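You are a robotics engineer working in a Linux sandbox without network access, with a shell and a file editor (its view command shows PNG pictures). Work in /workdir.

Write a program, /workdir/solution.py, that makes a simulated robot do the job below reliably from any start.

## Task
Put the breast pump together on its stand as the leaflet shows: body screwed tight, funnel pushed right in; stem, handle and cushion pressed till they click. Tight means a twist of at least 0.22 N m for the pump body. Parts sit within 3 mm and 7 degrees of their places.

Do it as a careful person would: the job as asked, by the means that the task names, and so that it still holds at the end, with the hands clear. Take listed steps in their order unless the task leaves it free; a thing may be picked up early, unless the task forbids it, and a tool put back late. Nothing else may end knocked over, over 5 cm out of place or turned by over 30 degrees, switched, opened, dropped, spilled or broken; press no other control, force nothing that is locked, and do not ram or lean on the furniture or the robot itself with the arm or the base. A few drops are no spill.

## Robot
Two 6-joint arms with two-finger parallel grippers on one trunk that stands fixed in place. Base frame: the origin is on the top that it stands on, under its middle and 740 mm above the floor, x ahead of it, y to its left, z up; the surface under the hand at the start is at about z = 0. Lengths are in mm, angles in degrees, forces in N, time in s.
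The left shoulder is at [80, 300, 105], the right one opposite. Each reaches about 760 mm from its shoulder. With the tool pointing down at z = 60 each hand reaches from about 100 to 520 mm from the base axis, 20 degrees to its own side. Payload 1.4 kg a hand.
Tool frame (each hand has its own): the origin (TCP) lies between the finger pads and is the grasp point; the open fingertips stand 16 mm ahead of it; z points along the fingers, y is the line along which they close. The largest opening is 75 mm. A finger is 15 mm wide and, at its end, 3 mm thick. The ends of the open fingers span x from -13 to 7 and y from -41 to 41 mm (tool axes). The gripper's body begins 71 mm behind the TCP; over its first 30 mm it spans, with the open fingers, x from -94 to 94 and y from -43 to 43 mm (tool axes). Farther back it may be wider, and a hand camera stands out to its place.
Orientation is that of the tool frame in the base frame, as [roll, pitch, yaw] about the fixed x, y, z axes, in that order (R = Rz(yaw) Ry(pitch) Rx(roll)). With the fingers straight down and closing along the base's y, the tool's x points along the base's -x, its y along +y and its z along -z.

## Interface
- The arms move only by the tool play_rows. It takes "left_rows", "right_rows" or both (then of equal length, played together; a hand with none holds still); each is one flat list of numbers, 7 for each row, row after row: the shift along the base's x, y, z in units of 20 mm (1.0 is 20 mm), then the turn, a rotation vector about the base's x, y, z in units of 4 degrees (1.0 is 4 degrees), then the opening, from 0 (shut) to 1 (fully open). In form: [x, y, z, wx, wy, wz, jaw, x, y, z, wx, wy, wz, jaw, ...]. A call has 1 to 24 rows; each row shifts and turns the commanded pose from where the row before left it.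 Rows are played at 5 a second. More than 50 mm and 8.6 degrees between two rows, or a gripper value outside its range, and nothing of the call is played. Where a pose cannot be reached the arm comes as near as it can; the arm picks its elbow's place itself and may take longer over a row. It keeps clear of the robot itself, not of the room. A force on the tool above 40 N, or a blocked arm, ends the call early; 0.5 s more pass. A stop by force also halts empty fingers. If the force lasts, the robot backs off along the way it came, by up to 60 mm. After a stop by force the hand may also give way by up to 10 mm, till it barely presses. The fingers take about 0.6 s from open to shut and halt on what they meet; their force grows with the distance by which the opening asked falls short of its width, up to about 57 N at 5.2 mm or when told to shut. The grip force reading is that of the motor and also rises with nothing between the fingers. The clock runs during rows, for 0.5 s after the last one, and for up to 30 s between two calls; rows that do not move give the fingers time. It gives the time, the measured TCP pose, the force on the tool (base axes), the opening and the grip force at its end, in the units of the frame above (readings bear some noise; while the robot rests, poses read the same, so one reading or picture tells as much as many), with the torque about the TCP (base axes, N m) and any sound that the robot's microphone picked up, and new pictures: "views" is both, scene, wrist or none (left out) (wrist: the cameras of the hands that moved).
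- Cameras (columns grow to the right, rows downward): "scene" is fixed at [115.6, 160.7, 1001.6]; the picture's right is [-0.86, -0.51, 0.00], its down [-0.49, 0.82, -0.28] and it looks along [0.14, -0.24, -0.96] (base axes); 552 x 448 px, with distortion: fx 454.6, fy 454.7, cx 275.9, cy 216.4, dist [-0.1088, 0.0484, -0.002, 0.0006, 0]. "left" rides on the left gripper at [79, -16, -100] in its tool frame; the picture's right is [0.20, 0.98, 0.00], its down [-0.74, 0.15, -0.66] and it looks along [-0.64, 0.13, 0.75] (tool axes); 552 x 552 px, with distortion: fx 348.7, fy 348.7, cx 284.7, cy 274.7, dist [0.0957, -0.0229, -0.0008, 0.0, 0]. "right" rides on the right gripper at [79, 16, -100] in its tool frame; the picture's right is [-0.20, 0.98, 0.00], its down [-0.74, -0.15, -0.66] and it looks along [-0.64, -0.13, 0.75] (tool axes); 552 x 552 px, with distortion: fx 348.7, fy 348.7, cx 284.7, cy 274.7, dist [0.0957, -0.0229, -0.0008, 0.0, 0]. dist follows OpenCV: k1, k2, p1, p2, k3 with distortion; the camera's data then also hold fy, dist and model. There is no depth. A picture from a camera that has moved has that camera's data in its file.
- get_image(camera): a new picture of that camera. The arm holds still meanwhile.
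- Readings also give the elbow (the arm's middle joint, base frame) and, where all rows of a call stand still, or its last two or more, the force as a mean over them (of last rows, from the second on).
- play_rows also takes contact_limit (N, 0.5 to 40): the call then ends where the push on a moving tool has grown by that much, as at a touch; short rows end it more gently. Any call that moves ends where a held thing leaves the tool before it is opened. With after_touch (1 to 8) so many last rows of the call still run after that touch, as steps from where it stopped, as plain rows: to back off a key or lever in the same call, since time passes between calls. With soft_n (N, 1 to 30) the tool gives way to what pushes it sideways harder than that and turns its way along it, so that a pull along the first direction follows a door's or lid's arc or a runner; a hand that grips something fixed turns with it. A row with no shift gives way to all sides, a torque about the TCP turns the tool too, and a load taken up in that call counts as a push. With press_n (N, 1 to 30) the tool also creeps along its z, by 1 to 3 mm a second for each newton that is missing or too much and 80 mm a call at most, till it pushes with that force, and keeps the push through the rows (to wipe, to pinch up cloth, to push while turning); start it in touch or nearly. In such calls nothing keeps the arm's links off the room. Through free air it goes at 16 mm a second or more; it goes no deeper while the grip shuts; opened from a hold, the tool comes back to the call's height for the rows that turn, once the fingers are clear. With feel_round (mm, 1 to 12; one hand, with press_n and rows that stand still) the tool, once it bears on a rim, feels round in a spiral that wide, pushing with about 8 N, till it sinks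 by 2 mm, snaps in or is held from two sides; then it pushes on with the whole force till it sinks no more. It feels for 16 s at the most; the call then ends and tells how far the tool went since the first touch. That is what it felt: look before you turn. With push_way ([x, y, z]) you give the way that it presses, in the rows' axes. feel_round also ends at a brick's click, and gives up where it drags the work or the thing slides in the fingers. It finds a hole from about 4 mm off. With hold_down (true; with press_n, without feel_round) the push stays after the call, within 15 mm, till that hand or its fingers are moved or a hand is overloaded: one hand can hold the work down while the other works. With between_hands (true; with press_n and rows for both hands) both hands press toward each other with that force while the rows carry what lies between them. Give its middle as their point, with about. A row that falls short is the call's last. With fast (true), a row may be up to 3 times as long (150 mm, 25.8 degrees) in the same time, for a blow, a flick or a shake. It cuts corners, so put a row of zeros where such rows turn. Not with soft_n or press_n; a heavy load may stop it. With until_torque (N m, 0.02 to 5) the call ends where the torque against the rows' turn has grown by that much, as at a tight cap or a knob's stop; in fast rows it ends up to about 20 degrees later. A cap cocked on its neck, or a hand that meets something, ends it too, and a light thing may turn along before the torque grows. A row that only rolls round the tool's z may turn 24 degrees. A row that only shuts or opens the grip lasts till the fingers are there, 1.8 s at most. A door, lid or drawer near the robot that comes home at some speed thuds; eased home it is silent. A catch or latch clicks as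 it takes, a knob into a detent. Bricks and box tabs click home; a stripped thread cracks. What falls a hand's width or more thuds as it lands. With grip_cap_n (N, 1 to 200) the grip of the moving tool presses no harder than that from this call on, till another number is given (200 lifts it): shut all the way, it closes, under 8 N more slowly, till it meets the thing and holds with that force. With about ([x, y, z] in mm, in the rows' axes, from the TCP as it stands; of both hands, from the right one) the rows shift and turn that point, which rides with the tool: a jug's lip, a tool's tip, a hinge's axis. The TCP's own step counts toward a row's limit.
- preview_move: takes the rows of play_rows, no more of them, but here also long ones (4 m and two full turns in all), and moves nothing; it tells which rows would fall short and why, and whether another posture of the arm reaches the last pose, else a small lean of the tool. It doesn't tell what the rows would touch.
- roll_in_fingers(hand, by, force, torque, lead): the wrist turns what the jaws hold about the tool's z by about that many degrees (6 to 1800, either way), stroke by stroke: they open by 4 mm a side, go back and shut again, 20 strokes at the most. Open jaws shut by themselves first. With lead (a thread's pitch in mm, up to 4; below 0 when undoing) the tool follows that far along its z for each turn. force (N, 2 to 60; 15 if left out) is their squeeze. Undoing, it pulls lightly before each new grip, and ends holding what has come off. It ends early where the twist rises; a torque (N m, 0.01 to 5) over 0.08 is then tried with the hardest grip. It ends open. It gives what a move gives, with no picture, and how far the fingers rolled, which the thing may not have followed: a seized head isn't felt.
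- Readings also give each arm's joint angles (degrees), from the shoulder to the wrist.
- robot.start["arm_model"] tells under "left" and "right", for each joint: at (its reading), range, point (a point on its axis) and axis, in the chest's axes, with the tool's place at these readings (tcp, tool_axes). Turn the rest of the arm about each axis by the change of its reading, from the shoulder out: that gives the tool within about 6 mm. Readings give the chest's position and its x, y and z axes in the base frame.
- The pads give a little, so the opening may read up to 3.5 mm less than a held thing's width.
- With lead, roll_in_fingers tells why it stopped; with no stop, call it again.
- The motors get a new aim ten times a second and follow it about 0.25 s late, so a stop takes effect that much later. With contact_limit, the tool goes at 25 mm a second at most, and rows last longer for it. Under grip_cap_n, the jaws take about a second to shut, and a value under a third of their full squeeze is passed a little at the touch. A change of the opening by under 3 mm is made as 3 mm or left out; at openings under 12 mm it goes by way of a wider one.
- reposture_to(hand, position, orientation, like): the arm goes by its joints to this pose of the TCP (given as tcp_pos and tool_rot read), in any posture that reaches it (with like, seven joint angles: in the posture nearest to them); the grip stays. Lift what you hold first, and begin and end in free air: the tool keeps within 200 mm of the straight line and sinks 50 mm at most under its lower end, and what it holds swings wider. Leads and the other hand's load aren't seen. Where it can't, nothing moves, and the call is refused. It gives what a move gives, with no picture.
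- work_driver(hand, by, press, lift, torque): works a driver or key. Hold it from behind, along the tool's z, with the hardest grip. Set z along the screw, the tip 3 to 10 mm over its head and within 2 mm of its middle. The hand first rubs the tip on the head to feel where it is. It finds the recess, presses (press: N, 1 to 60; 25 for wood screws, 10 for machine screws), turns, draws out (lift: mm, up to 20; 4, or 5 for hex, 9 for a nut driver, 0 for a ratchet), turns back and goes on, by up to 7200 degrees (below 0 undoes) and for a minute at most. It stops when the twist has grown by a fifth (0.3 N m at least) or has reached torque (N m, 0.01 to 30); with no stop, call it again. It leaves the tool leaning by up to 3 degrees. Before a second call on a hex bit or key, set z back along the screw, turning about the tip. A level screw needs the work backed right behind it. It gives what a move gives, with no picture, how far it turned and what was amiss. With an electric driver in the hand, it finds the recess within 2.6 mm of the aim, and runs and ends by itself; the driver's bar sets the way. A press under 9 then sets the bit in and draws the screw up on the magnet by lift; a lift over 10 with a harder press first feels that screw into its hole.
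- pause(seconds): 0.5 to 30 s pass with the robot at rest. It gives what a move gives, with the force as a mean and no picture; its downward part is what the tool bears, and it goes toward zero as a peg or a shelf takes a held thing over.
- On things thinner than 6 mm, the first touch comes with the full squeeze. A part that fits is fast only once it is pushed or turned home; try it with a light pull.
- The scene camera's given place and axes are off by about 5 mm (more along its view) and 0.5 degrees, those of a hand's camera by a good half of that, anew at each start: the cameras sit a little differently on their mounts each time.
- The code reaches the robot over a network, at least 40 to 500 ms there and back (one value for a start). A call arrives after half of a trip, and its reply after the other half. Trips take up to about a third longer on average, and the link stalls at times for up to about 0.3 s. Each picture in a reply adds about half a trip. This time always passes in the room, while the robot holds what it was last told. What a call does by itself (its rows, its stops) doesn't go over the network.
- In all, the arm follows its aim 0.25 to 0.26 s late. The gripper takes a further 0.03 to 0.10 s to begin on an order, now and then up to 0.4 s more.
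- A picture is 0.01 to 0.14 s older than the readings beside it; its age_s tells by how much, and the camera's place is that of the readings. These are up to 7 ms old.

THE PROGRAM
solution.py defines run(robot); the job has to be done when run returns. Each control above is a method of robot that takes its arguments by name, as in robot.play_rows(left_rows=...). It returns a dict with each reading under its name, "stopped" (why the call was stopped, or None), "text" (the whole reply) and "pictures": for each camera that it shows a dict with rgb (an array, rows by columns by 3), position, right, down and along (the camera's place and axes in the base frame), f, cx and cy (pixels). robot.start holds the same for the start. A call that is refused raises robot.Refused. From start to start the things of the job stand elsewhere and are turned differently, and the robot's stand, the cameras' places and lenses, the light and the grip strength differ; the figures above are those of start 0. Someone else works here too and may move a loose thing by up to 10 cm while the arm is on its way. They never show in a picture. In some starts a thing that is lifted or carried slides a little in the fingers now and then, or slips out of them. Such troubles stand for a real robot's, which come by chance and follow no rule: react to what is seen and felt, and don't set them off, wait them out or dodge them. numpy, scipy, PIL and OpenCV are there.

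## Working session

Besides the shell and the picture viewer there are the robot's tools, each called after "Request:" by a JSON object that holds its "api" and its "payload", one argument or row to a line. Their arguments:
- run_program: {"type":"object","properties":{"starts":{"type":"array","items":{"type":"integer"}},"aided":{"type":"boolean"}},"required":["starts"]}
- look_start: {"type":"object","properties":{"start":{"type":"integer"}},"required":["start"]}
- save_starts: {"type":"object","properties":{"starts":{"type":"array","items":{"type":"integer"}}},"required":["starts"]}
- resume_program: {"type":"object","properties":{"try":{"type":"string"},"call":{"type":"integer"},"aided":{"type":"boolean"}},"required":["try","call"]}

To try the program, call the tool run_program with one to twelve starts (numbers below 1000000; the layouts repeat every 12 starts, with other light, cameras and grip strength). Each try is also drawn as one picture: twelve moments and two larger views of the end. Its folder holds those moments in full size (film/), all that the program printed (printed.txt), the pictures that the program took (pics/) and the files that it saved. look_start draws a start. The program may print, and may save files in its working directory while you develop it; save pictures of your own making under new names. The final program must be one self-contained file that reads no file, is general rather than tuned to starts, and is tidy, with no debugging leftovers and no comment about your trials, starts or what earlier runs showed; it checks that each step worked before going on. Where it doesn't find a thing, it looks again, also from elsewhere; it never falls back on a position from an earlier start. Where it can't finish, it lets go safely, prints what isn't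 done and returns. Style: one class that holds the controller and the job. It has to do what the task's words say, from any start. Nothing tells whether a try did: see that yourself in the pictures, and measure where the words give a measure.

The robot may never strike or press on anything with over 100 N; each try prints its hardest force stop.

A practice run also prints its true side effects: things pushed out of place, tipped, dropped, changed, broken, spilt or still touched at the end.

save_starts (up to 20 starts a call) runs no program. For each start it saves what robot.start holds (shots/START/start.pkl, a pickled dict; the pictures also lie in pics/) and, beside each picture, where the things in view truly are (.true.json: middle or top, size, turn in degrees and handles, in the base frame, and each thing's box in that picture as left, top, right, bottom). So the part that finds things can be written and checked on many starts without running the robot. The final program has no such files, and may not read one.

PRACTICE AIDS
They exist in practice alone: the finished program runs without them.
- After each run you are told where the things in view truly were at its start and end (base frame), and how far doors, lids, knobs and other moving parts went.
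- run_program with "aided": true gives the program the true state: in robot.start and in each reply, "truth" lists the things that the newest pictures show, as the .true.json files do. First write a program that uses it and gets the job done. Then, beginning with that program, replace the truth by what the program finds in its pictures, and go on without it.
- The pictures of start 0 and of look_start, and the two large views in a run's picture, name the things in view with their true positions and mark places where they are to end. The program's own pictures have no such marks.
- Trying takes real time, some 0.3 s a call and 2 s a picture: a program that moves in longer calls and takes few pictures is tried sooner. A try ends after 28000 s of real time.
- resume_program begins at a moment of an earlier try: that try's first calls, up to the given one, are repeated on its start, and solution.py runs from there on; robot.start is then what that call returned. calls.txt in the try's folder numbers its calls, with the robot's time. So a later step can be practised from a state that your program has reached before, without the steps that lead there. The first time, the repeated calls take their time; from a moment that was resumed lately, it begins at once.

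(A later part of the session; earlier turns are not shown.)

```bash
cd /workdir; ls; wc -l src/*.py dev/*.py; cat src/a_geometry.py src/b_shapes.py src/c_things.py
```

```text
dev
pics
runs
shots
solution.py
src
start0
   222 src/a_geometry.py
   153 src/b_shapes.py
    95 src/c_things.py
   146 src/d_pictures.py
   347 src/e_core.py
   215 src/f_job.py
    18 dev/aims.py
    55 dev/base.py
     5 dev/crop.py
    10 dev/crop2.py
    32 dev/exp.py
     5 dev/fits.py
    24 dev/gather.py
    80 dev/harness.py
    39 dev/k1.py
    57 dev/kin.py
     7 dev/m1.py
    29 dev/m2.py
    20 dev/m3.py
    53 dev/m4.py
    26 dev/m5.py
    24 dev/m6.py
    34 dev/m7.py
    16 dev/mont.py
    55 dev/param.py
  1178 dev/pump.py
    30 dev/refit.py
    25 dev/replay.py
    23 dev/shapefit.py
    41 dev/shapes.py
    23 dev/stiff.py
    11 dev/t1.py
   206 dev/vis.py
  3304 total
"""Puts a manual breast pump together on its stand, with two arms and three cameras.

The outlines of simple part models are fitted to the pictures. One Kalman filter turns these fits
into the places of the parts and the true places of the hands, and every move is planned from it.
Lengths are in mm, angles in degrees, poses are 4 x 4 matrices.
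"""
from types import SimpleNamespace as Record

import cv2
import numpy as np
from numpy.linalg import norm
from scipy.spatial import ConvexHull
from scipy.spatial.distance import cdist
from scipy.spatial.transform import Rotation

# ---------------------------------------------------------------- poses

EYE = np.eye(4)
UP = np.array([0.0, 0.0, 1.0])


def turn(axis, angle):
    a = np.radians(np.asarray(angle, float))
    T = np.tile(EYE, a.shape + (1, 1))
    i, j = (axis + 1) % 3, (axis + 2) % 3
    T[..., i, i] = T[..., j, j] = np.cos(a)
    T[..., j, i], T[..., i, j] = np.sin(a), -np.sin(a)
    return T


def rx(angle):
    return turn(0, angle)


def ry(angle):
    return turn(1, angle)


def rz(angle):
    return turn(2, angle)


def shift(p):
    p = np.asarray(p, float)
    T = np.tile(EYE, p.shape[:-1] + (1, 1))
    T[..., :3, 3] = p
    return T


def rise(height):
    return shift(np.multiply.outer(height, UP))


def inv(T):
    U = shift(-np.einsum('...ji,...j->...i', T[..., :3, :3], T[..., :3, 3]))
    U[..., :3, :3] = T[..., :3, :3].swapaxes(-1, -2)
    return U


def apply(T, points):
    points = np.asarray(points, float)
    moved_points = points @ T[..., :3, :3].swapaxes(-1, -2)
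    return moved_points + (T[..., :3, 3] if points.ndim == 1 else T[..., None, :3, 3])


def unit(v):
    return v / (norm(v, axis=-1, keepdims=True) + 1e-12)


def wrap(angle):
    return (angle + 180.0) % 360.0 - 180.0


def heading(v):
    return np.degrees(np.arctan2(v[..., 1], v[..., 0]))


def angle_between(a, b):
    return np.degrees(np.arccos(np.clip((unit(a) * unit(b)).sum(-1), -1, 1)))


def to_pose(x):
    """The pose given by a rotation vector and a shift."""
    x = np.asarray(x, float)
    T = shift(x[..., 3:])
    T[..., :3, :3] = Rotation.from_rotvec(x[..., :3], degrees=True).as_matrix()
    return T


def to_vector(T):
    return np.concatenate([Rotation.from_matrix(T[..., :3, :3]).as_rotvec(degrees=True), T[..., :3, 3]], -1)


def adjoint(T):
    """Carries a small turn and shift from the frame T into the frame that T is given in."""
    R = T[:3, :3]
    return np.block([[R, np.zeros((3, 3))], [np.radians(np.cross(T[:3, 3], R.T).T), R]])


def scatter(spread, about=EYE):
    """Covariance of a turn and shift that have these deviations in the frame about."""
    A = adjoint(about) * np.asarray(spread, float)
    return A @ A.T


def between(A, B, step, angle):
    """Poses on the straight way from A, which is left out, to B."""
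    x = to_vector(inv(A) @ B)
    n = int(max(1, np.ceil(norm(x[3:]) / step), np.ceil(norm(x[:3]) / angle)))
    return A @ to_pose(np.arange(1, n + 1)[:, None] / n * x)


def spun(T, angle, axis_frame):
    """T turned about the z axis of another frame."""
    return axis_frame @ rz(angle) @ inv(axis_frame) @ T


# ---------------------------------------------------------------- arms

SIDE = {'left': 1.0, 'right': -1.0}
OTHER = {'left': 'right', 'right': 'left'}
SHOULDER = {hand: np.array([60.0, 300.0 * side, 105.0]) for hand, side in SIDE.items()}
JOINT_LOW = np.array([-100.0, -60.0, 25.0, -88.0, 2.0, -118.0])
JOINT_HIGH = np.array([100.0, 118.0, 175.0, 88.0, 178.0, 118.0])
STIFFNESS = np.radians([360.0, 360.0, 360.0, 19.0, 19.0, 19.0])  # N m per degree
FULL_GAP = 75.0


def chain(hand, q):
    """Frames of the six links and the tool."""
    s, q = SIDE[hand], np.moveaxis(q, -1, 0)
    steps = (shift(SHOULDER[hand]) @ rz(-s * q[0]), shift((20, 0, 0)) @ ry(q[1]), rise(264) @ ry(q[2] - 90),
             shift((245, 0, 60)) @ ry(q[3]), shift((74, 0, 0)) @ rz(s * (q[4] - 90)), rx(-s * q[5]),
             shift((166.3, 0, -44)) @ ry(90))
    frames = [steps[0]]
    for step in steps[1:]:
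        frames.append(frames[-1] @ step)
    return np.stack(frames, -3)


def joint_axes(hand, links):
    """The turn and shift that a degree of each joint gives, as columns."""
    s = SIDE[hand]
    return np.array([sign * adjoint(link)[:, axis] for link, axis, sign in zip(links, (2, 1, 1, 1, 2, 0), (-s, 1, 1, 1, s, -s))]).T


def joint_give(hand, q, point, force, twist=0.0):
    """How far beyond q the soft joints have to aim for the tool to exert this force at a point, and a twist about z."""
    axes = joint_axes(hand, chain(hand, q))
    return ((np.cross(point, force) / 1000 + twist * UP) @ axes[:3] + force @ np.degrees(axes[3:]) / 1000) / STIFFNESS


def joint_angles(hand, T):
    """Joint angles that give these tool poses; NaN where they are too far away."""
    s = SIDE[hand]
    wrist = apply(T, (-44, 0, -166.3)) - SHOULDER[hand]
    yaw = heading(wrist)
    M = rz(-yaw) @ T @ ry(-90)
    pitch = np.arctan2(-M[..., 2, 0], M[..., 0, 0])
    swing = np.degrees(np.arcsin(np.clip(M[..., 1, 0], -1, 1)))
    N = rz(-swing) @ ry(-np.degrees(pitch)) @ M
    roll = np.degrees(np.arctan2(N[..., 2, 1], N[..., 1, 1]))
    u = norm(wrist[..., :2], axis=-1) - 20 - 74 * np.cos(pitch)
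    v = wrist[..., 2] + 74 * np.sin(pitch)
    upper, fore = 264.0, np.hypot(245, 60)
    cosine = (u * u + v * v - upper ** 2 - fore ** 2) / (2 * upper * fore)
    bend = np.arccos(np.where(np.abs(cosine) < 1, cosine, np.nan))
    lift = np.degrees(np.arctan2(u, v) - np.arctan2(fore * np.sin(bend), upper + fore * np.cos(bend)))
    elbow = np.degrees(bend + np.arctan2(60, 245))
    return np.stack([-s * yaw, lift, elbow, np.degrees(pitch) - lift - elbow + 90, 90 + s * swing, -s * roll], -1)


def leeway(q):
    """Degrees that are left before the nearest joint limit."""
    return np.nan_to_num(np.minimum(q - JOINT_LOW, JOINT_HIGH - q).min(-1), nan=-99.0)


def aimed(azimuth, tilt):
    """The tool, leaning from straight down toward an azimuth, with its fingers closing level."""
    return rz(azimuth) @ ry(180 - np.asarray(tilt, float))


def camera_mount(hand):
    s = SIDE[hand]
    axes = np.array([[0.2033 * s, 0.9791, -0.0012 * s], [-0.7393, 0.1528 * s, -0.6558], [-0.6419, 0.1342 * s, 0.7549]])
    return to_pose(np.r_[Rotation.from_matrix(axes.T).as_rotvec(degrees=True), 78.5, -16.4 * s, -99.55])


# Sections of a finger: place along the tool's z, front and back along its x, thickness.
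FINGER = np.array([(-50, 6.25, -60, 21.1), (-11.3, 6.3, -30, 6.5), (6.5, 6.1, -14.5, 4.22), (15.5, 6.4, -4.1, 2.76)])


def pad_flare(z):
    return 0.042 * (16 - z) - 0.15


def finger_balls():
    balls = []
    for z in (14.2, 11, 7.5, 4, 0, -4, -8, -12, -17, -23, -30, -39, -50, -60):
        front, back, thick = (np.interp(z, FINGER[:, 0], FINGER[:, k]) for k in (1, 2, 3))
        r = thick / 2
        for x in np.linspace(front - r, back + r, int((front - back - thick) / max(1.5 * r, 3.5)) + 2):
            balls.append((x, pad_flare(z) + r, z, r))
    return np.array(balls)


FINGER_BALLS = finger_balls()
PALM_BALLS = np.array([(x, y, -82, 22) for x in (-70, -42, -14) for y in (-26, 0, 26)] + [(-44, 0, -115, 36)]
                      + [(-85, y, -70, 10.5) for y in np.linspace(-36, 36, 7)])
CAMERA_BALLS = np.array([(83, 17, -105, 19), (62, 12, -112, 12), (40, 8, -112, 12), (18, 4, -112, 12)], float)
LINK_BALLS = {1: [(0, 0, z, 45) for z in np.linspace(0, 264, 6)],
              2: [(10, 0, 35, 48)] + [(x, 0, 60, 38) for x in np.linspace(50, 245, 6)],
              3: [(37, 0, 0, 38), (74, 0, 45, 38)],
              4: [(0, 0, 0, 38)]}


def hand_balls(hand, gap):
    """Balls (x, y, z, radius) that fill the hand, in the tool's frame; the camera's come last."""
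    finger = FINGER_BALLS + (0, gap / 2, 0, 0)
    return np.r_[finger, finger * (1, -1, 1, 1), PALM_BALLS, CAMERA_BALLS * (1, -SIDE[hand], 1, 1)]


# ---------------------------------------------------------------- shapes
# A shape is a set of edges (ends a and b, normals n1 and n2 of the faces beside them) and of solids.

FIELD_PAD, FIELD_SCALE = 70, 4


def lathe(profile, n=60):
    """The shape of a closed, anticlockwise (radius, height) profile turned about z."""
    p = np.array(profile, float)
    following = np.roll(p, -1, 0)
    face = (p[:, 0] > 0) | (following[:, 0] > 0)
    normal = unit((following - p)[:, ::-1] * (1, -1))
    before = np.roll(normal, 1, 0)
    t, half = np.arange(n) * 2 * np.pi / n, np.pi / n

    def ring(rows, a):
        return np.stack([rows[:, :1] * np.cos(a), rows[:, :1] * np.sin(a), rows[:, 1:] + 0 * a], -1).reshape(-1, 3)

    corner, wall = p[:, 0] > 0, face & (np.abs(normal[:, 0]) > 0.02)
    mask = np.zeros(((p.max(0)[::-1] + (2 * FIELD_PAD, FIELD_PAD)) * FIELD_SCALE).astype(int), np.uint8)
    cv2.fillPoly(mask, [np.round((p + (0, FIELD_PAD)) * FIELD_SCALE).astype(np.int32)], 1)
    field = (cv2.distanceTransform(1 - mask, cv2.DIST_L2, 0) - cv2.distanceTransform(mask, cv2.DIST_L2, 0)) / FIELD_SCALE
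    a = np.r_[ring(p[corner], t - half), ring(p[wall], t)]
    return Record(a=a, b=np.r_[ring(p[corner], t + half), ring(following[wall], t)],
                  n1=np.r_[ring(before[corner], t), ring(normal[wall], t - half)],
                  n2=np.r_[ring(normal[corner], t), ring(normal[wall], t + half)],
                  sharp=np.r_[np.repeat((normal * before).sum(1)[corner] < 0.85, n), np.zeros(wall.sum() * n, bool)],
                  solids=[(EYE, Record(walls=np.c_[p, following][face], field=field, low=a.min(0), high=a.max(0)))])


def hull(points):
    points = np.array(points, float)
    mesh, rows = ConvexHull(points), {}
    for f, (corners, neighbours) in enumerate(zip(mesh.simplices, mesh.neighbors)):
        for k, g in enumerate(neighbours):
            n1, n2 = mesh.equations[f, :3], mesh.equations[g, :3]
            if g > f and n1 @ n2 < 0.9999:
                i, j = sorted((corners[k - 1], corners[k - 2]))
                rows[i, j] = points[i], points[j], n1, n2
    a, b, n1, n2 = np.array([rows[key] for key in sorted(rows)]).transpose(1, 0, 2)
    solid = Record(planes=np.unique(mesh.equations.round(6), axis=0), low=points.min(0), high=points.max(0))
    return Record(a=a, b=b, n1=n1, n2=n2, sharp=(n1 * n2).sum(1) < 0.85, solids=[(EYE, solid)])


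def prism(section, half_width):
    return hull([(x, s * half_width, z) for x, z in section for s in (-1, 1)])


def box(x0, x1, half_width, z0, z1):
    return prism([(x0, z0), (x1, z0), (x1, z1), (x0, z1)], half_width)


def bar(start, end, thickness, half_width):
    start, end = np.array(start, float), np.array(end, float)
    side = unit(end - start)[::-1] * (-1, 1) * thickness / 2
    return prism([start - side, end - side, end + side, start + side], half_width)


def moved(shape, T):
    back = np.linalg.inv(T[:3, :3])
    return Record(a=apply(T, shape.a), b=apply(T, shape.b), n1=unit(shape.n1 @ back), n2=unit(shape.n2 @ back), sharp=shape.sharp,
                  solids=[(T @ frame, solid) for frame, solid in shape.solids])


EDGE_FIELDS = ('a', 'b', 'n1', 'n2', 'sharp')


def union(*shapes):
    edges = {key: np.concatenate([getattr(s, key) for s in shapes]) for key in EDGE_FIELDS}
    return Record(solids=[solid for s in shapes for solid in s.solids], **edges)


def with_edges(shape, keep):
    return Record(solids=shape.solids, **{key: getattr(shape, key)[keep] for key in EDGE_FIELDS})


def unseen(shape):
    """A shape that takes up room but has no edges to look for."""
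    return with_edges(shape, slice(0))


def jaws(gap):
    sections = [[(x, gap / 2 + pad_flare(z) + y, z) for x in (front, back) for y in (0, thick)] for z, front, back, thick in FINGER]
    finger = union(*[hull(a + b) for a, b in zip(sections, sections[1:])])
    finger.sharp[:] = False
    finger = with_edges(finger, (finger.a[:, 2] != finger.b[:, 2]) | (finger.a[:, 2] > 15))
    return union(finger, moved(finger, np.diag([1.0, -1, 1, 1])))


def skin(shape, pitch=7.0):
    """Points spread over the edges of a shape."""
    points = np.concatenate([shape.a + (shape.b - shape.a) * s for s in np.linspace(0, 1, 9)])
    return points[np.unique(np.round(points / pitch), axis=0, return_index=True)[1]]


def distance(solids, points):
    """Signed distance from each point to the nearest solid, up to FIELD_PAD."""
    best = np.full(len(points), float(FIELD_PAD))
    for frame, solid in solids:
        centre, size = apply(frame, (solid.low + solid.high) / 2), np.abs(frame[:3, :3]) @ (solid.high - solid.low) / 2
        near = np.arange(len(points))
        for k in (1, 0, 2):
            near = near[np.abs(points[near, k] - centre[k]) < size[k] + FIELD_PAD - 1]
        p = apply(inv(frame), points[near])
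        if hasattr(solid, 'planes'):
            d = (p @ solid.planes[:, :3].T + solid.planes[:, 3]).max(1)
        else:
            rows, columns = solid.field.shape
            d = solid.field[np.clip((p[:, 2] + FIELD_PAD) * FIELD_SCALE + 0.5, 0, rows - 1).astype(int),
                            np.minimum(np.hypot(p[:, 0], p[:, 1]) * FIELD_SCALE + 0.5, columns - 1).astype(int)]
        best[near] = np.minimum(best[near], d)
    return best


def hidden_by_balls(balls, eye, points):
    way = points - eye
    length, to = norm(way, axis=1), balls[:, :3] - eye
    along = np.clip(way @ to.T / length[:, None], 0, length[:, None])
    return ((to * to).sum(1) - 2 * along * (way @ to.T) / length[:, None] + along ** 2 < balls[:, 3] ** 2)


def hidden(solids, eye, points):
    """Which points lie behind a solid as seen from the eye."""
    covered = np.zeros(len(points), bool)
    if not solids:
        return covered
    bounds = np.array([np.r_[apply(frame, (s.low + s.high) / 2), norm(s.high - s.low) / 2] for frame, s in solids])
    for (frame, solid), near in zip(solids, hidden_by_balls(bounds, eye, points).T):
        near = np.flatnonzero(near & ~covered)
        if not len(near):
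            continue
        back = np.linalg.inv(frame[:3, :3])
        o, d = back @ (eye - frame[:3, 3]), (points[near] - eye) @ back.T
        with np.errstate(all='ignore'):
            if hasattr(solid, 'planes'):
                rate = d @ solid.planes[:, :3].T
                t = -(solid.planes[:, :3] @ o + solid.planes[:, 3]) / rate
                covered[near] = np.where(rate < 0, t, 0).max(1) < np.where(rate >= 0, t, 1).min(1).clip(max=1)
                continue
            r0, z0, r1, z1 = solid.walls.T
            dr, dz = r1 - r0, z1 - z0
            u, v = r0 * dz + dr * (o[2] - z0), dr * d[:, 2:]
            a = dz * dz * (d[:, :2] ** 2).sum(1)[:, None] - v * v
            b = dz * dz * (d[:, :2] @ o[:2])[:, None] - u * v
            root = np.sqrt(np.where(dz == 0, 0, b * b - a * (dz * dz * (o[:2] @ o[:2]) - u * u)))
            for t in ((-b - root) / a, (-b + root) / a):
                r, z = np.hypot(o[0] + t * d[:, :1], o[1] + t * d[:, 1:2]) - r0, o[2] + t * d[:, 2:] - z0
                s = (r * dr + z * dz) / (dr * dr + dz * dz)
                on_wall = (s >= 0) & (s <= 1) & (np.abs(r * dz - z * dr) < 0.05 * np.hypot(dr, dz))
                covered[near] |= (on_wall & (t > 0) & (t < 1)).any(1)
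    return covered


# ---------------------------------------------------------------- the things of the job

PORT = rise(39.9) @ ry(-54.8)
TRAY_FLOOR = 4.0
TIGHT = 0.33


def cup(outer, inner, height):
    return unseen(lathe([(inner, TRAY_FLOOR), (outer, TRAY_FLOOR), (outer, height), (inner, height)], 30))


def tray(*fixtures):
    rims = [moved(box(depth - 3, depth, width - 12, 0, 11), rz(angle))
            for angle, depth, width in ((0, 100, 110), (90, 110, 100), (180, 100, 110), (270, 110, 100))]
    corners = [unseen(moved(box(-7, 7, 7, 0, 11), shift((x, y, 0)))) for x in (-92, 92) for y in (-102, 102)]
    return union(unseen(box(-97, 97, 107, 0, TRAY_FLOOR)), *rims, *corners,
                 *[moved(shape, shift((x, y, 0))) for x, y, shape in fixtures])


def above(shape, height):
    """The shape without its edges up to this height, which its shadow blurs."""
    return with_edges(shape, np.maximum(shape.a[:, 2], shape.b[:, 2]) > height)


SHAPES = {
    'stand': above(lathe([(0, 0), (46, 0), (46, 2.5), (44.5, 6.2), (31.6, 11.1), (29.2, 24), (26.4, 24), (26.4, 4.2), (0, 4.2)]), 1),
    'bottle': lathe([(0, 0), (21.5, 0), (25, 2.9), (25, 69.6), (23, 81), (15.9, 81.4), (15.9, 96), (13.4, 96), (13.4, 80), (0, 80)]),
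    'valve': union(lathe([(0, 15), (9.2, 15), (12.9, 17.6), (12.9, 24.1), (16.5, 24.1), (16.5, 26.1), (8.1, 26.1),
                          (8.1, 35.8), (6.9, 37), (3.9, 37), (3.9, 26.1), (0, 26.1)]),
                   unseen(lathe([(0, 0), (4.5, 0), (8.9, 15), (0, 15)]))),
    'body': union(lathe([(0, 16), (17.2, 16), (17.2, 0), (21.6, 0), (21.6, 13.4), (13.5, 28.6), (13.5, 63.9), (24.8, 76.1),
                         (24.8, 86.1), (21.6, 86.1), (21.6, 93), (20.6, 94), (17.2, 94), (17.2, 76.5), (0, 76.5)]),
                  moved(lathe([(0, 8.5), (14.7, 8.5), (14.7, 52.1), (11.8, 52.1), (11.8, 24), (0, 24)]), PORT),
                  box(20, 29.5, 5.5, 72.6, 85)),
    'diaphragm': lathe([(0, 0), (13.5, 0), (16.9, 4), (16.9, 16.5), (20.5, 16.5), (20.5, 18.5), (6.4, 18.5), (6.4, 28.8),
                        (5.3, 30), (0, 30)]),
    'stem': lathe([(0, 12), (6.7, 12), (6.7, 0), (9.5, 0), (9.5, 15.5), (4, 18.5), (4, 27.6), (6.1, 28.8), (6.1, 31.8),
                   (5.2, 33), (0, 33)]),
    'handle': union(lathe([(21.8, 0), (24.5, 0), (24.5, 10.7), (22.3, 16.6), (19.5, 19.8), (12.4, 21.8), (9.9, 21.8), (9.9, 19),
                           (21.8, 9)]),
                    bar((22.5, 12.1), (43.5, 5), 6.3, 9), bar((41.5, 7.9), (58.8, -22.4), 5.7, 9),
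                    bar((58.8, -22.4), (65.9, -80.7), 5.7, 9)),
    'funnel': lathe([(8.2, 0), (10.7, 0), (10.7, 25.5), (13.2, 25.5), (13.2, 47.6), (29.8, 67.1), (29.8, 70), (26.8, 70),
                     (10.6, 47.5), (10.6, 27.4), (8.2, 27.4)]),
    'cushion': lathe([(8, 0), (10, 0), (27.5, 21.1), (29.5, 21.1), (29.5, 27.4), (29.2, 29), (24.5, 29), (8, 3)]),
    'grey tray': tray((2, -51, cup(16, 12, 31)), (-34, 45, cup(7.2, 0, 18))),
    'blue tray': tray((-52, 5, cup(14.3, 11.5, 18.5)), (-2, 68, cup(7.7, 0, 106)), (50, -8, cup(7.2, 0, 16))),
    'leaflet': moved(union(prism([(-95, 1), (-92, 0), (60, 260), (57, 261)], 210),
                           unseen(prism([(-90, 0), (96, 0), (60, 255)], 200))), rz(90)),
}
SKINS = {name: skin(shape) for name, shape in SHAPES.items()}


def part(on, seat, depth, lift, bands, squeeze, soft=False, keyed=False):
    return Record(on=on, seat=seat, depth=depth, lift=lift, bands=bands, keyed=keyed, squeeze=squeeze, soft=soft)


# For each part: what it goes on, its pose there, how deep it goes in, how far it is lifted at first, and the round
# bands it may be held by (radius, lowest height for the fingers, place on the pads, best lean of the tool).
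PARTS = {
    'bottle': part('stand', rise(5), 19, 40, [(25, 45, 3, 30)], 15, soft=True),
    'valve': part('bottle', rise(71.9), 24, 20, [(8.1, 27.5, 10, 15)], 10, soft=True),
    'body': part('bottle', rise(84), 13, 35, [(24.8, 72, 7, 35)], 200),
    'diaphragm': part('body', rise(77.8), 16.5, 20, [(6.4, 20, 10, 25)], 10, soft=True),
    'stem': part('diaphragm', rise(18), 12, 25, [(9.5, 3, 9, 25)], 200),
    'handle': part('body', rise(86.1), 12, 25, [(24.5, 1, 9, 25)], 200, keyed=True),
    'funnel': part('body', PORT @ rise(26.5), 26, 20, [(29.8, 60, 8, 0)], 200),
    'cushion': part('funnel', rise(49), 12, 20, [(29.5, 22, 12, 0)], 10, soft=True),
}
SPINS = np.arange(0, 360, 10)


def grips_of(name, bands):
    """Tool poses in a part's frame, a row for each band and lean and a column for each spin, with their costs."""
    rows = []
    for radius, lowest, pad, best in bands:
        middle = (np.interp(pad, FINGER[:, 0], FINGER[:, 1]) + np.interp(pad, FINGER[:, 0], FINGER[:, 2])) / 2
        opening = min(FULL_GAP, 2 * radius + 26)
        for lean in np.arange(-42, 85, 7):
            T = aimed(0, lean) @ shift((-middle, 0, -pad))
            T = rz(SPINS) @ rise(lowest - apply(T, [(6.4, 0, 15.5), (-4.1, 0, 15.5), (-14.5, 0, 6.5)])[:, 2].min()) @ T
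            room = np.full(len(SPINS), np.inf)
            for gap, height in [(2 * radius + 2, 0), (2 * radius + 2, -2)] + [(opening, h) for h in (0, 8, 16)]:
                balls = np.r_[hand_balls('left', gap), CAMERA_BALLS]
                d = distance(SHAPES[name].solids, apply(rise(height * (height > 0 or name == 'body')) @ T, balls[:, :3]).reshape(-1, 3))
                room = np.minimum(room, (d.reshape(len(SPINS), -1) - balls[:, 3]).min(1))
            if room.max() > 0:
                rows.append((T, np.where(room > 0, ((lean - best) / 25) ** 2, np.inf), [2 * radius], [opening]))
    poses, costs, widths, openings = (np.array(column) for column in zip(*rows))
    return Record(pose=poses, cost=costs, width=widths, opening=openings)


GRIPS = {name: grips_of(name, part.bands) for name, part in PARTS.items()}
```

```bash
cd /workdir; cat src/d_pictures.py; cat dev/harness.py dev/build.sh dev/lg.sh
```

```text
# ---------------------------------------------------------------- pictures


def make_view(picture):
    image = cv2.GaussianBlur(np.asarray(picture['rgb'], np.float32), (0, 0), 0.7)
    grey = image.mean(2)
    channels = np.dstack([grey, 1.2 * (image[..., 0] - image[..., 1]), 1.2 * (image[..., 2] - grey)])
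    return Record(image=image, size=np.array(grey.shape[::-1]),
                  gx=cv2.Scharr(channels, -1, 1, 0) / 32, gy=cv2.Scharr(channels, -1, 0, 1) / 32,
                  focal=np.array([picture['f'], picture.get('fy', picture['f'])]),
                  centre=np.array([picture['cx'], picture['cy']]), lens=np.array(picture.get('dist', np.zeros(5)), float))


def project(view, points):
    x = np.clip(points[..., :2] / np.maximum(points[..., 2:], 1.0), -1.3, 1.3)
    r2 = (x * x).sum(-1, keepdims=True)
    k1, k2, p1, p2, k3 = view.lens
    x = x * (1 + r2 * (k1 + r2 * (k2 + r2 * k3))) + 2 * x[..., :1] * x[..., 1:] * (p1, p2) + (r2 + 2 * x * x) * (p2, p1)
    return x * view.focal + view.centre


def rays(view, pixels):
    K = np.r_[np.c_[np.diag(view.focal), view.centre], [UP]]
    x = cv2.undistortPoints(np.asarray(pixels, float).reshape(-1, 1, 2), K, view.lens).reshape(-1, 2)
    return np.c_[x, np.ones(len(x))]


def in_picture(view, points):
    pixels = project(view, points)
    return (pixels > 3).all(-1) & (pixels < view.size - 4).all(-1) & (points[..., 2] > 15)


def sample(image, pixels):
    flat = np.asarray(pixels, np.float32).reshape(-1, 2)
    grid = np.r_[flat, np.zeros((256 - len(flat) % 256, 2), np.float32)].reshape(-1, 256, 2)
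    values = cv2.remap(image, grid, None, cv2.INTER_LINEAR)
    return values.reshape((-1,) + image.shape[2:])[:len(flat)].reshape(pixels.shape[:-1] + image.shape[2:])


def outline(view, shape, C, cover, step=2.5):
    """Points on the edges that show of a shape at the pose C in the camera's frame."""
    eye = inv(C)[:3, 3]
    to_eye = eye - (shape.a + shape.b) / 2
    front1, front2 = (shape.n1 * to_eye).sum(1) > 0, (shape.n2 * to_eye).sum(1) > 0
    edges = np.flatnonzero((front1 != front2) | (shape.sharp & front1))
    span = project(view, apply(C, shape.b[edges])) - project(view, apply(C, shape.a[edges]))
    length = norm(span, axis=1)
    count = np.clip(np.round(length / step), 1, 60).astype(int)
    k = np.repeat(np.arange(len(edges)), count)
    e, share = edges[k], (np.arange(len(k)) - (np.cumsum(count) - count)[k] + 0.5) / count[k]
    local = shape.a[e] + (shape.b[e] - shape.a[e]) * share[:, None]
    lifted = local + 0.35 * unit(shape.n1[e] + shape.n2[e])
    points, free = apply(C, local), ~hidden(shape.solids, eye, lifted)
    pixels = project(view, points)
    tangent = unit(project(view, apply(C, local + 0.1 * unit(shape.b[e] - shape.a[e]))) - pixels)
    weight = np.minimum(length / count, 2 * step)[k] / step * np.where(front1 != front2, 1.0, 0.5)[e]
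    keep = np.flatnonzero(free & in_picture(view, points))
    keep = keep[~hidden_by_balls(cover.balls, np.zeros(3), points[keep]).any(1)]
    keep = keep[~hidden(cover.solids, np.zeros(3), apply(C, lifted[keep]))]
    return Record(local=local[keep], points=points[keep], pixels=pixels[keep], normal=tangent[keep, ::-1] * (1, -1),
                  weight=weight[keep], shown=weight[keep].sum() / max(weight[free].sum(), 1e-6))


def edge_strength(gx, gy, nx, ny):
    return np.maximum(norm(gx * nx + gy * ny, axis=-1) - 0.8 * norm(gx * ny - gy * nx, axis=-1), 0)


def nearest_edges(view, line, reach):
    """Offset along each normal to the likeliest edge in the picture, and how clear that edge is."""
    offsets = np.arange(-np.ceil(reach) - 1, np.ceil(reach) + 1.1, 0.5)
    n = line.normal[:, None]
    pixels = line.pixels[:, None] + offsets[:, None] * n
    g = edge_strength(sample(view.gx, pixels), sample(view.gy, pixels), n[..., :1], n[..., 1:])
    inner = g[:, 1:-1]
    merit = ((inner >= g[:, :-2]) & (inner > g[:, 2:])) * inner / (inner + 6) * np.exp(-(offsets[1:-1] / reach) ** 2)
    k = merit.argmax(1)
    i = np.arange(len(k))
    left, peak, right = g[i, np.maximum(k - 1, 0)], g[i, k + 1], g[i, np.minimum(k + 3, len(offsets) - 1)]
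    fine = np.clip(0.5 * (left - right) / np.minimum(left - 2 * peak + right, -1e-6), -0.5, 0.5)
    return offsets[k + 1] + fine, (merit[i, k] > 0) * peak ** 2 / (peak ** 2 + 9)


def edge_motion(view, line, C):
    """How far each outline point moves along its normal with a turn and shift of the shape."""
    rates = (project(view, line.points[:, None] + 0.1 * np.eye(3)) - line.pixels[:, None]) / 0.1
    g = (rates * line.normal[:, None]).sum(2) @ C[:3, :3]
    return np.c_[np.radians(np.cross(line.local, g)), g]


def refine(view, shape, C, expected, spread, cover, reaches=(5, 3.5, 2.5, 1.8, 1.5)):
    """Pulls a pose onto the picture's edges; expected and its covariance spread hold what they leave open."""
    firmness = np.linalg.inv(spread + 1e-4 * np.eye(6))
    for reach in reaches:
        line = outline(view, shape, C, cover)
        if len(line.weight) < 12:
            return Record(pose=C, quality=0.0, shown=0.0)
        offsets, clear = nearest_edges(view, line, reach)
        J = edge_motion(view, line, C)
        x, pull = np.zeros(6), firmness @ to_vector(inv(C) @ expected)
        for _ in range(4):
            w = 0.25 * line.weight * clear / (1 + ((offsets - J @ x) / (0.35 * reach)) ** 2) ** 2
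            information = J.T @ (J * w[:, None])
            x = np.linalg.solve(information + firmness, J.T @ (w * offsets) + pull)
        C = C @ to_pose(x)
    quality = (line.weight * clear * np.exp(-((offsets - J @ x) ** 2))).sum() / line.weight.sum()
    return Record(pose=C, information=information, quality=quality, shown=line.shown)


def edge_maps(view):
    """For eight directions, how near each pixel is to an edge across that direction."""
    if not hasattr(view, 'maps'):
        angles = np.arange(8, dtype=np.float32) * np.pi / 8
        strengths = [edge_strength(view.gx, view.gy, np.cos(a), np.sin(a)) for a in angles]
        view.maps = [np.pad(cv2.GaussianBlur(cv2.dilate(g / (g + 5), np.ones((3, 3), np.uint8)), (0, 0), 1.0),
                            300, constant_values=0.15) for g in strengths]
    return view.maps


def slide(view, shape, C, span, cover, depths=(0.94, 1.0, 1.06), keep=3):
    """Scores and poses at which the outline, shifted by up to span pixels, meets edges best."""
    line = outline(view, shape, C, cover, step=4)
    if len(line.weight) < 8:
        return []
    span, maps, found = int(min(span, 200)), edge_maps(view), []
    middle = line.points.mean(0)
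    anchor = project(view, middle)
    bins = np.round(heading(line.normal) / 22.5).astype(int) % 8
    for depth in depths:
        score = np.zeros((2 * span + 1, 2 * span + 1), np.float32)
        corners = np.round(anchor + (line.pixels - anchor) / depth).astype(int) + 300 - span
        for (x, y), k, w in zip(corners, bins, (line.weight / line.weight.sum()).astype(np.float32)):
            score += w * maps[k][y:y + 2 * span + 1, x:x + 2 * span + 1]
        ys, xs = np.nonzero(score == cv2.dilate(score, np.ones((7, 7), np.uint8)))
        found += [(score[ys[i], xs[i]], xs[i] - span, ys[i] - span, depth) for i in np.argsort(-score[ys, xs])[:keep]]
    return [(score, shift(rays(view, anchor + (dx, dy))[0] * middle[2] * depth - middle) @ C)
            for score, dx, dy, depth in sorted(found, reverse=True)[:keep]]


GOOD_FIT = 0.4


def softened(information, noise):
    """The information that is left when this noise is added to a measurement."""
    return np.linalg.solve(np.eye(6) + information @ noise, information)


import sys, pickle, time, os, traceback
sys.path.insert(0,'/workdir/dev')
import pump
from pump import *
np.set_printoptions(precision=1,suppress=True,linewidth=200)
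NAME={'stand':'pump stand','bottle':'milk collecting bottle','body':'pump body','valve':'duckbill valve','diaphragm':'pump diaphragm','stem':'pull stem','funnel':'pump funnel','cushion':'funnel cushion','handle':'pump handle','grey tray':'grey drying tray','blue tray':'blue drying tray','leaflet':'breast pump leaflet'}
MID={'stand':(0,0,12),'bottle':(0,0,48),'body':(-10.8,0,47),'valve':(0,0,18.5),'diaphragm':(0,0,15),'stem':(0,0,16.5),'funnel':(0,0,35),'cushion':(0,0,14.5),'handle':(22.5,0,-30),'grey tray':(0,0,15.5),'blue tray':(0,0,53),'leaflet':(0,0,132.5)}
def truth_of(L,name):
    for t in L.get('truth',[]) or []:
        if t['name']==NAME[name]: return t
def truepose(t,name):
    c=np.array(t['centre'],float); c[2]=t['foot_top_z'][0]+t['size'][2]/2
    return shift(c)@rz(t['yaw'])@shift(-np.array(MID[name]))
def draw(view,items,size=300,pad=15):
    ls=[outline(view,s,C,cv,step=1.5) for s,C,cv in items]
    px=np.concatenate([l.pixels for l in ls])
    if not len(px): return np.zeros((50,50,3),np.uint8)
    lo=np.maximum(px.min(0)-pad,0).astype(int); hi=(px.max(0)+pad).astype(int)
    crop=view.rgb[lo[1]:hi[1],lo[0]:hi[0]]; z=size/max(crop.shape[:2])
    im=cv2.resize(crop,None,fx=z,fy=z,interpolation=cv2.INTER_CUBIC)
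    for j,l in enumerate(ls):
        for p in ((l.pixels-lo+.5)*z-.5).round().astype(int):
            if 0<=p[1]<im.shape[0] and 0<=p[0]<im.shape[1]: im[p[1],p[0]]=[(255,0,0),(0,0,255),(0,200,0)][j%3]
    return np.ascontiguousarray(im[::-1,::-1]) if view.rgb.shape[0]==552 else im
def tile(ims,path,width=1500):
    rows=[[]]; w=0
    for im in ims:
        if w+im.shape[1]>width and rows[-1]: rows.append([]); w=0
        rows[-1].append(im); w+=im.shape[1]
    W=max(sum(i.shape[1] for i in r) for r in rows); out=np.zeros((sum(max(i.shape[0] for i in r) for r in rows),W,3),np.uint8); y=0
    for r in rows:
        x=0
        for i in r: out[y:y+i.shape[0],x:x+i.shape[1]]=i; x+=i.shape[1]
        y+=max(i.shape[0] for i in r)
    cv2.imwrite(path,out[...,::-1])
_mv=pump.make_view
def make_view(p):
    v=_mv(p); v.rgb=np.asarray(p['rgb']); return v
pump.make_view=make_view
class Dev(PumpJob):
    verbose=False
    def __init__(s,robot,ck=None):
        s.n=0; s.last=robot.start; s.out=open('log.txt','w',buffering=1); s.calls=[('start',{},s.strip(robot.start))]; s.truth={}
        s.note(robot.start); os.makedirs('fits',exist_ok=True)
        if ck: s.__dict__.update(pickle.load(open(ck,'rb'))); s.robot=robot
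        else: super().__init__(robot)
    def strip(s,L): return {k:({c:{a:b for a,b in p.items() if a!='rgb'} for c,p in v.items()} if k=='pictures' else v) for k,v in L.items()}
    def note(s,L):
        for n in NAME:
            t=truth_of(L,n)
            if t: s.truth[n]=t
    def say(s,*a): print(f'[{s.n}]',*a,file=s.out)
    def ck(s,tag=''):
        pickle.dump({k:v for k,v in s.__dict__.items() if k not in('robot','out','last','calls')},open(f'ck{s.n}.pkl','wb')); s.say('CHECKPOINT',tag,'cpu',round(time.process_time()))
    def dump(s): pickle.dump(s.calls,open('calls.pkl','wb'))
    def call(s,control,**a):
        s.n+=1; L=s.last=super().call(control,**a); s.calls.append((control,a,s.strip(L))); s.note(L)
        extra=[l for l in L['text'].split('\n') if l.strip() and not l.startswith(('time','left_','right_','chest','left joints','right joints'))] if control!='get_image' else []
        if extra or L['stopped']: s.say('  !',control,L['stopped'],extra)
        return L
    def tr(s,name):
        t=truth_of(s.last,name)
        if not t: return ''
        T=s.where(name); return f"true {t['centre']} z{t['foot_top_z']} t{t['tilt']} y{t['yaw']:.0f} err {apply(T,MID[name])-t['centre']} t{angle_between(T[:3,2],UP):.1f} y{heading(T[:3,0]):.0f}"
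    def brief(s,name):
        t=truth_of(s.last,name)
        return f"e{apply(s.where(name),MID[name])-t['centre']} t{t['tilt']}" if t else ''
    def fit(s,view,name,*a,**k):
        C=s.relative(name,view.camera)[0]; f=super().fit(view,name,*a,**k)
        if f is None: s.say('   ',view.camera[:5],name,'hidden'); return f
        s.say('   ',view.camera[:5],name,f'q{f.quality:.2f} s{f.shown:.2f} sur{f.surprise:.0f}',to_vector(inv(C)@f.pose),s.brief(name))
        im=draw(view,[(s.shape(name),f.pose,s.cover(view,name))]); cv2.putText(im,f'{s.n} {name[:5]} {f.quality:.2f}',(2,12),0,.45,(255,255,0)); cv2.imwrite(f'fits/{s.n:03d}_{name.replace(" ","")}.png',im[...,::-1])
        return f
    def take_in(s,view,name,fit):
        super().take_in(view,name,fit); t=s.tr(name)
        if t and s.verbose: s.say('        ',t)
    def seed(s):
        for n,t in s.truth.items():
            loose=(.15,.15,5 if n in('body','handle','grey tray','blue tray','leaflet') else .5,4,4,.5)
            s.put(n,None,truepose(t,n),scatter(loose))
cd /workdir/src && cat [a-z]_*.py > /workdir/dev/pump.py
# usage: lg.sh run from to [grep -v pattern]
awk -v a=$2 -v b=$3 '{ if (match($0,/^\[[0-9]+\]/)) n=substr($0,2,RLENGTH-2)+0; if (n>=a && n<=b) print }' /workdir/runs/$1*/log.txt | grep -v -E "${4:-hidden}" | sed -E 's/ +/ /g; s/\[ /[/g; s/\.0\b//g' | cut -c1-${W:-200}
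```

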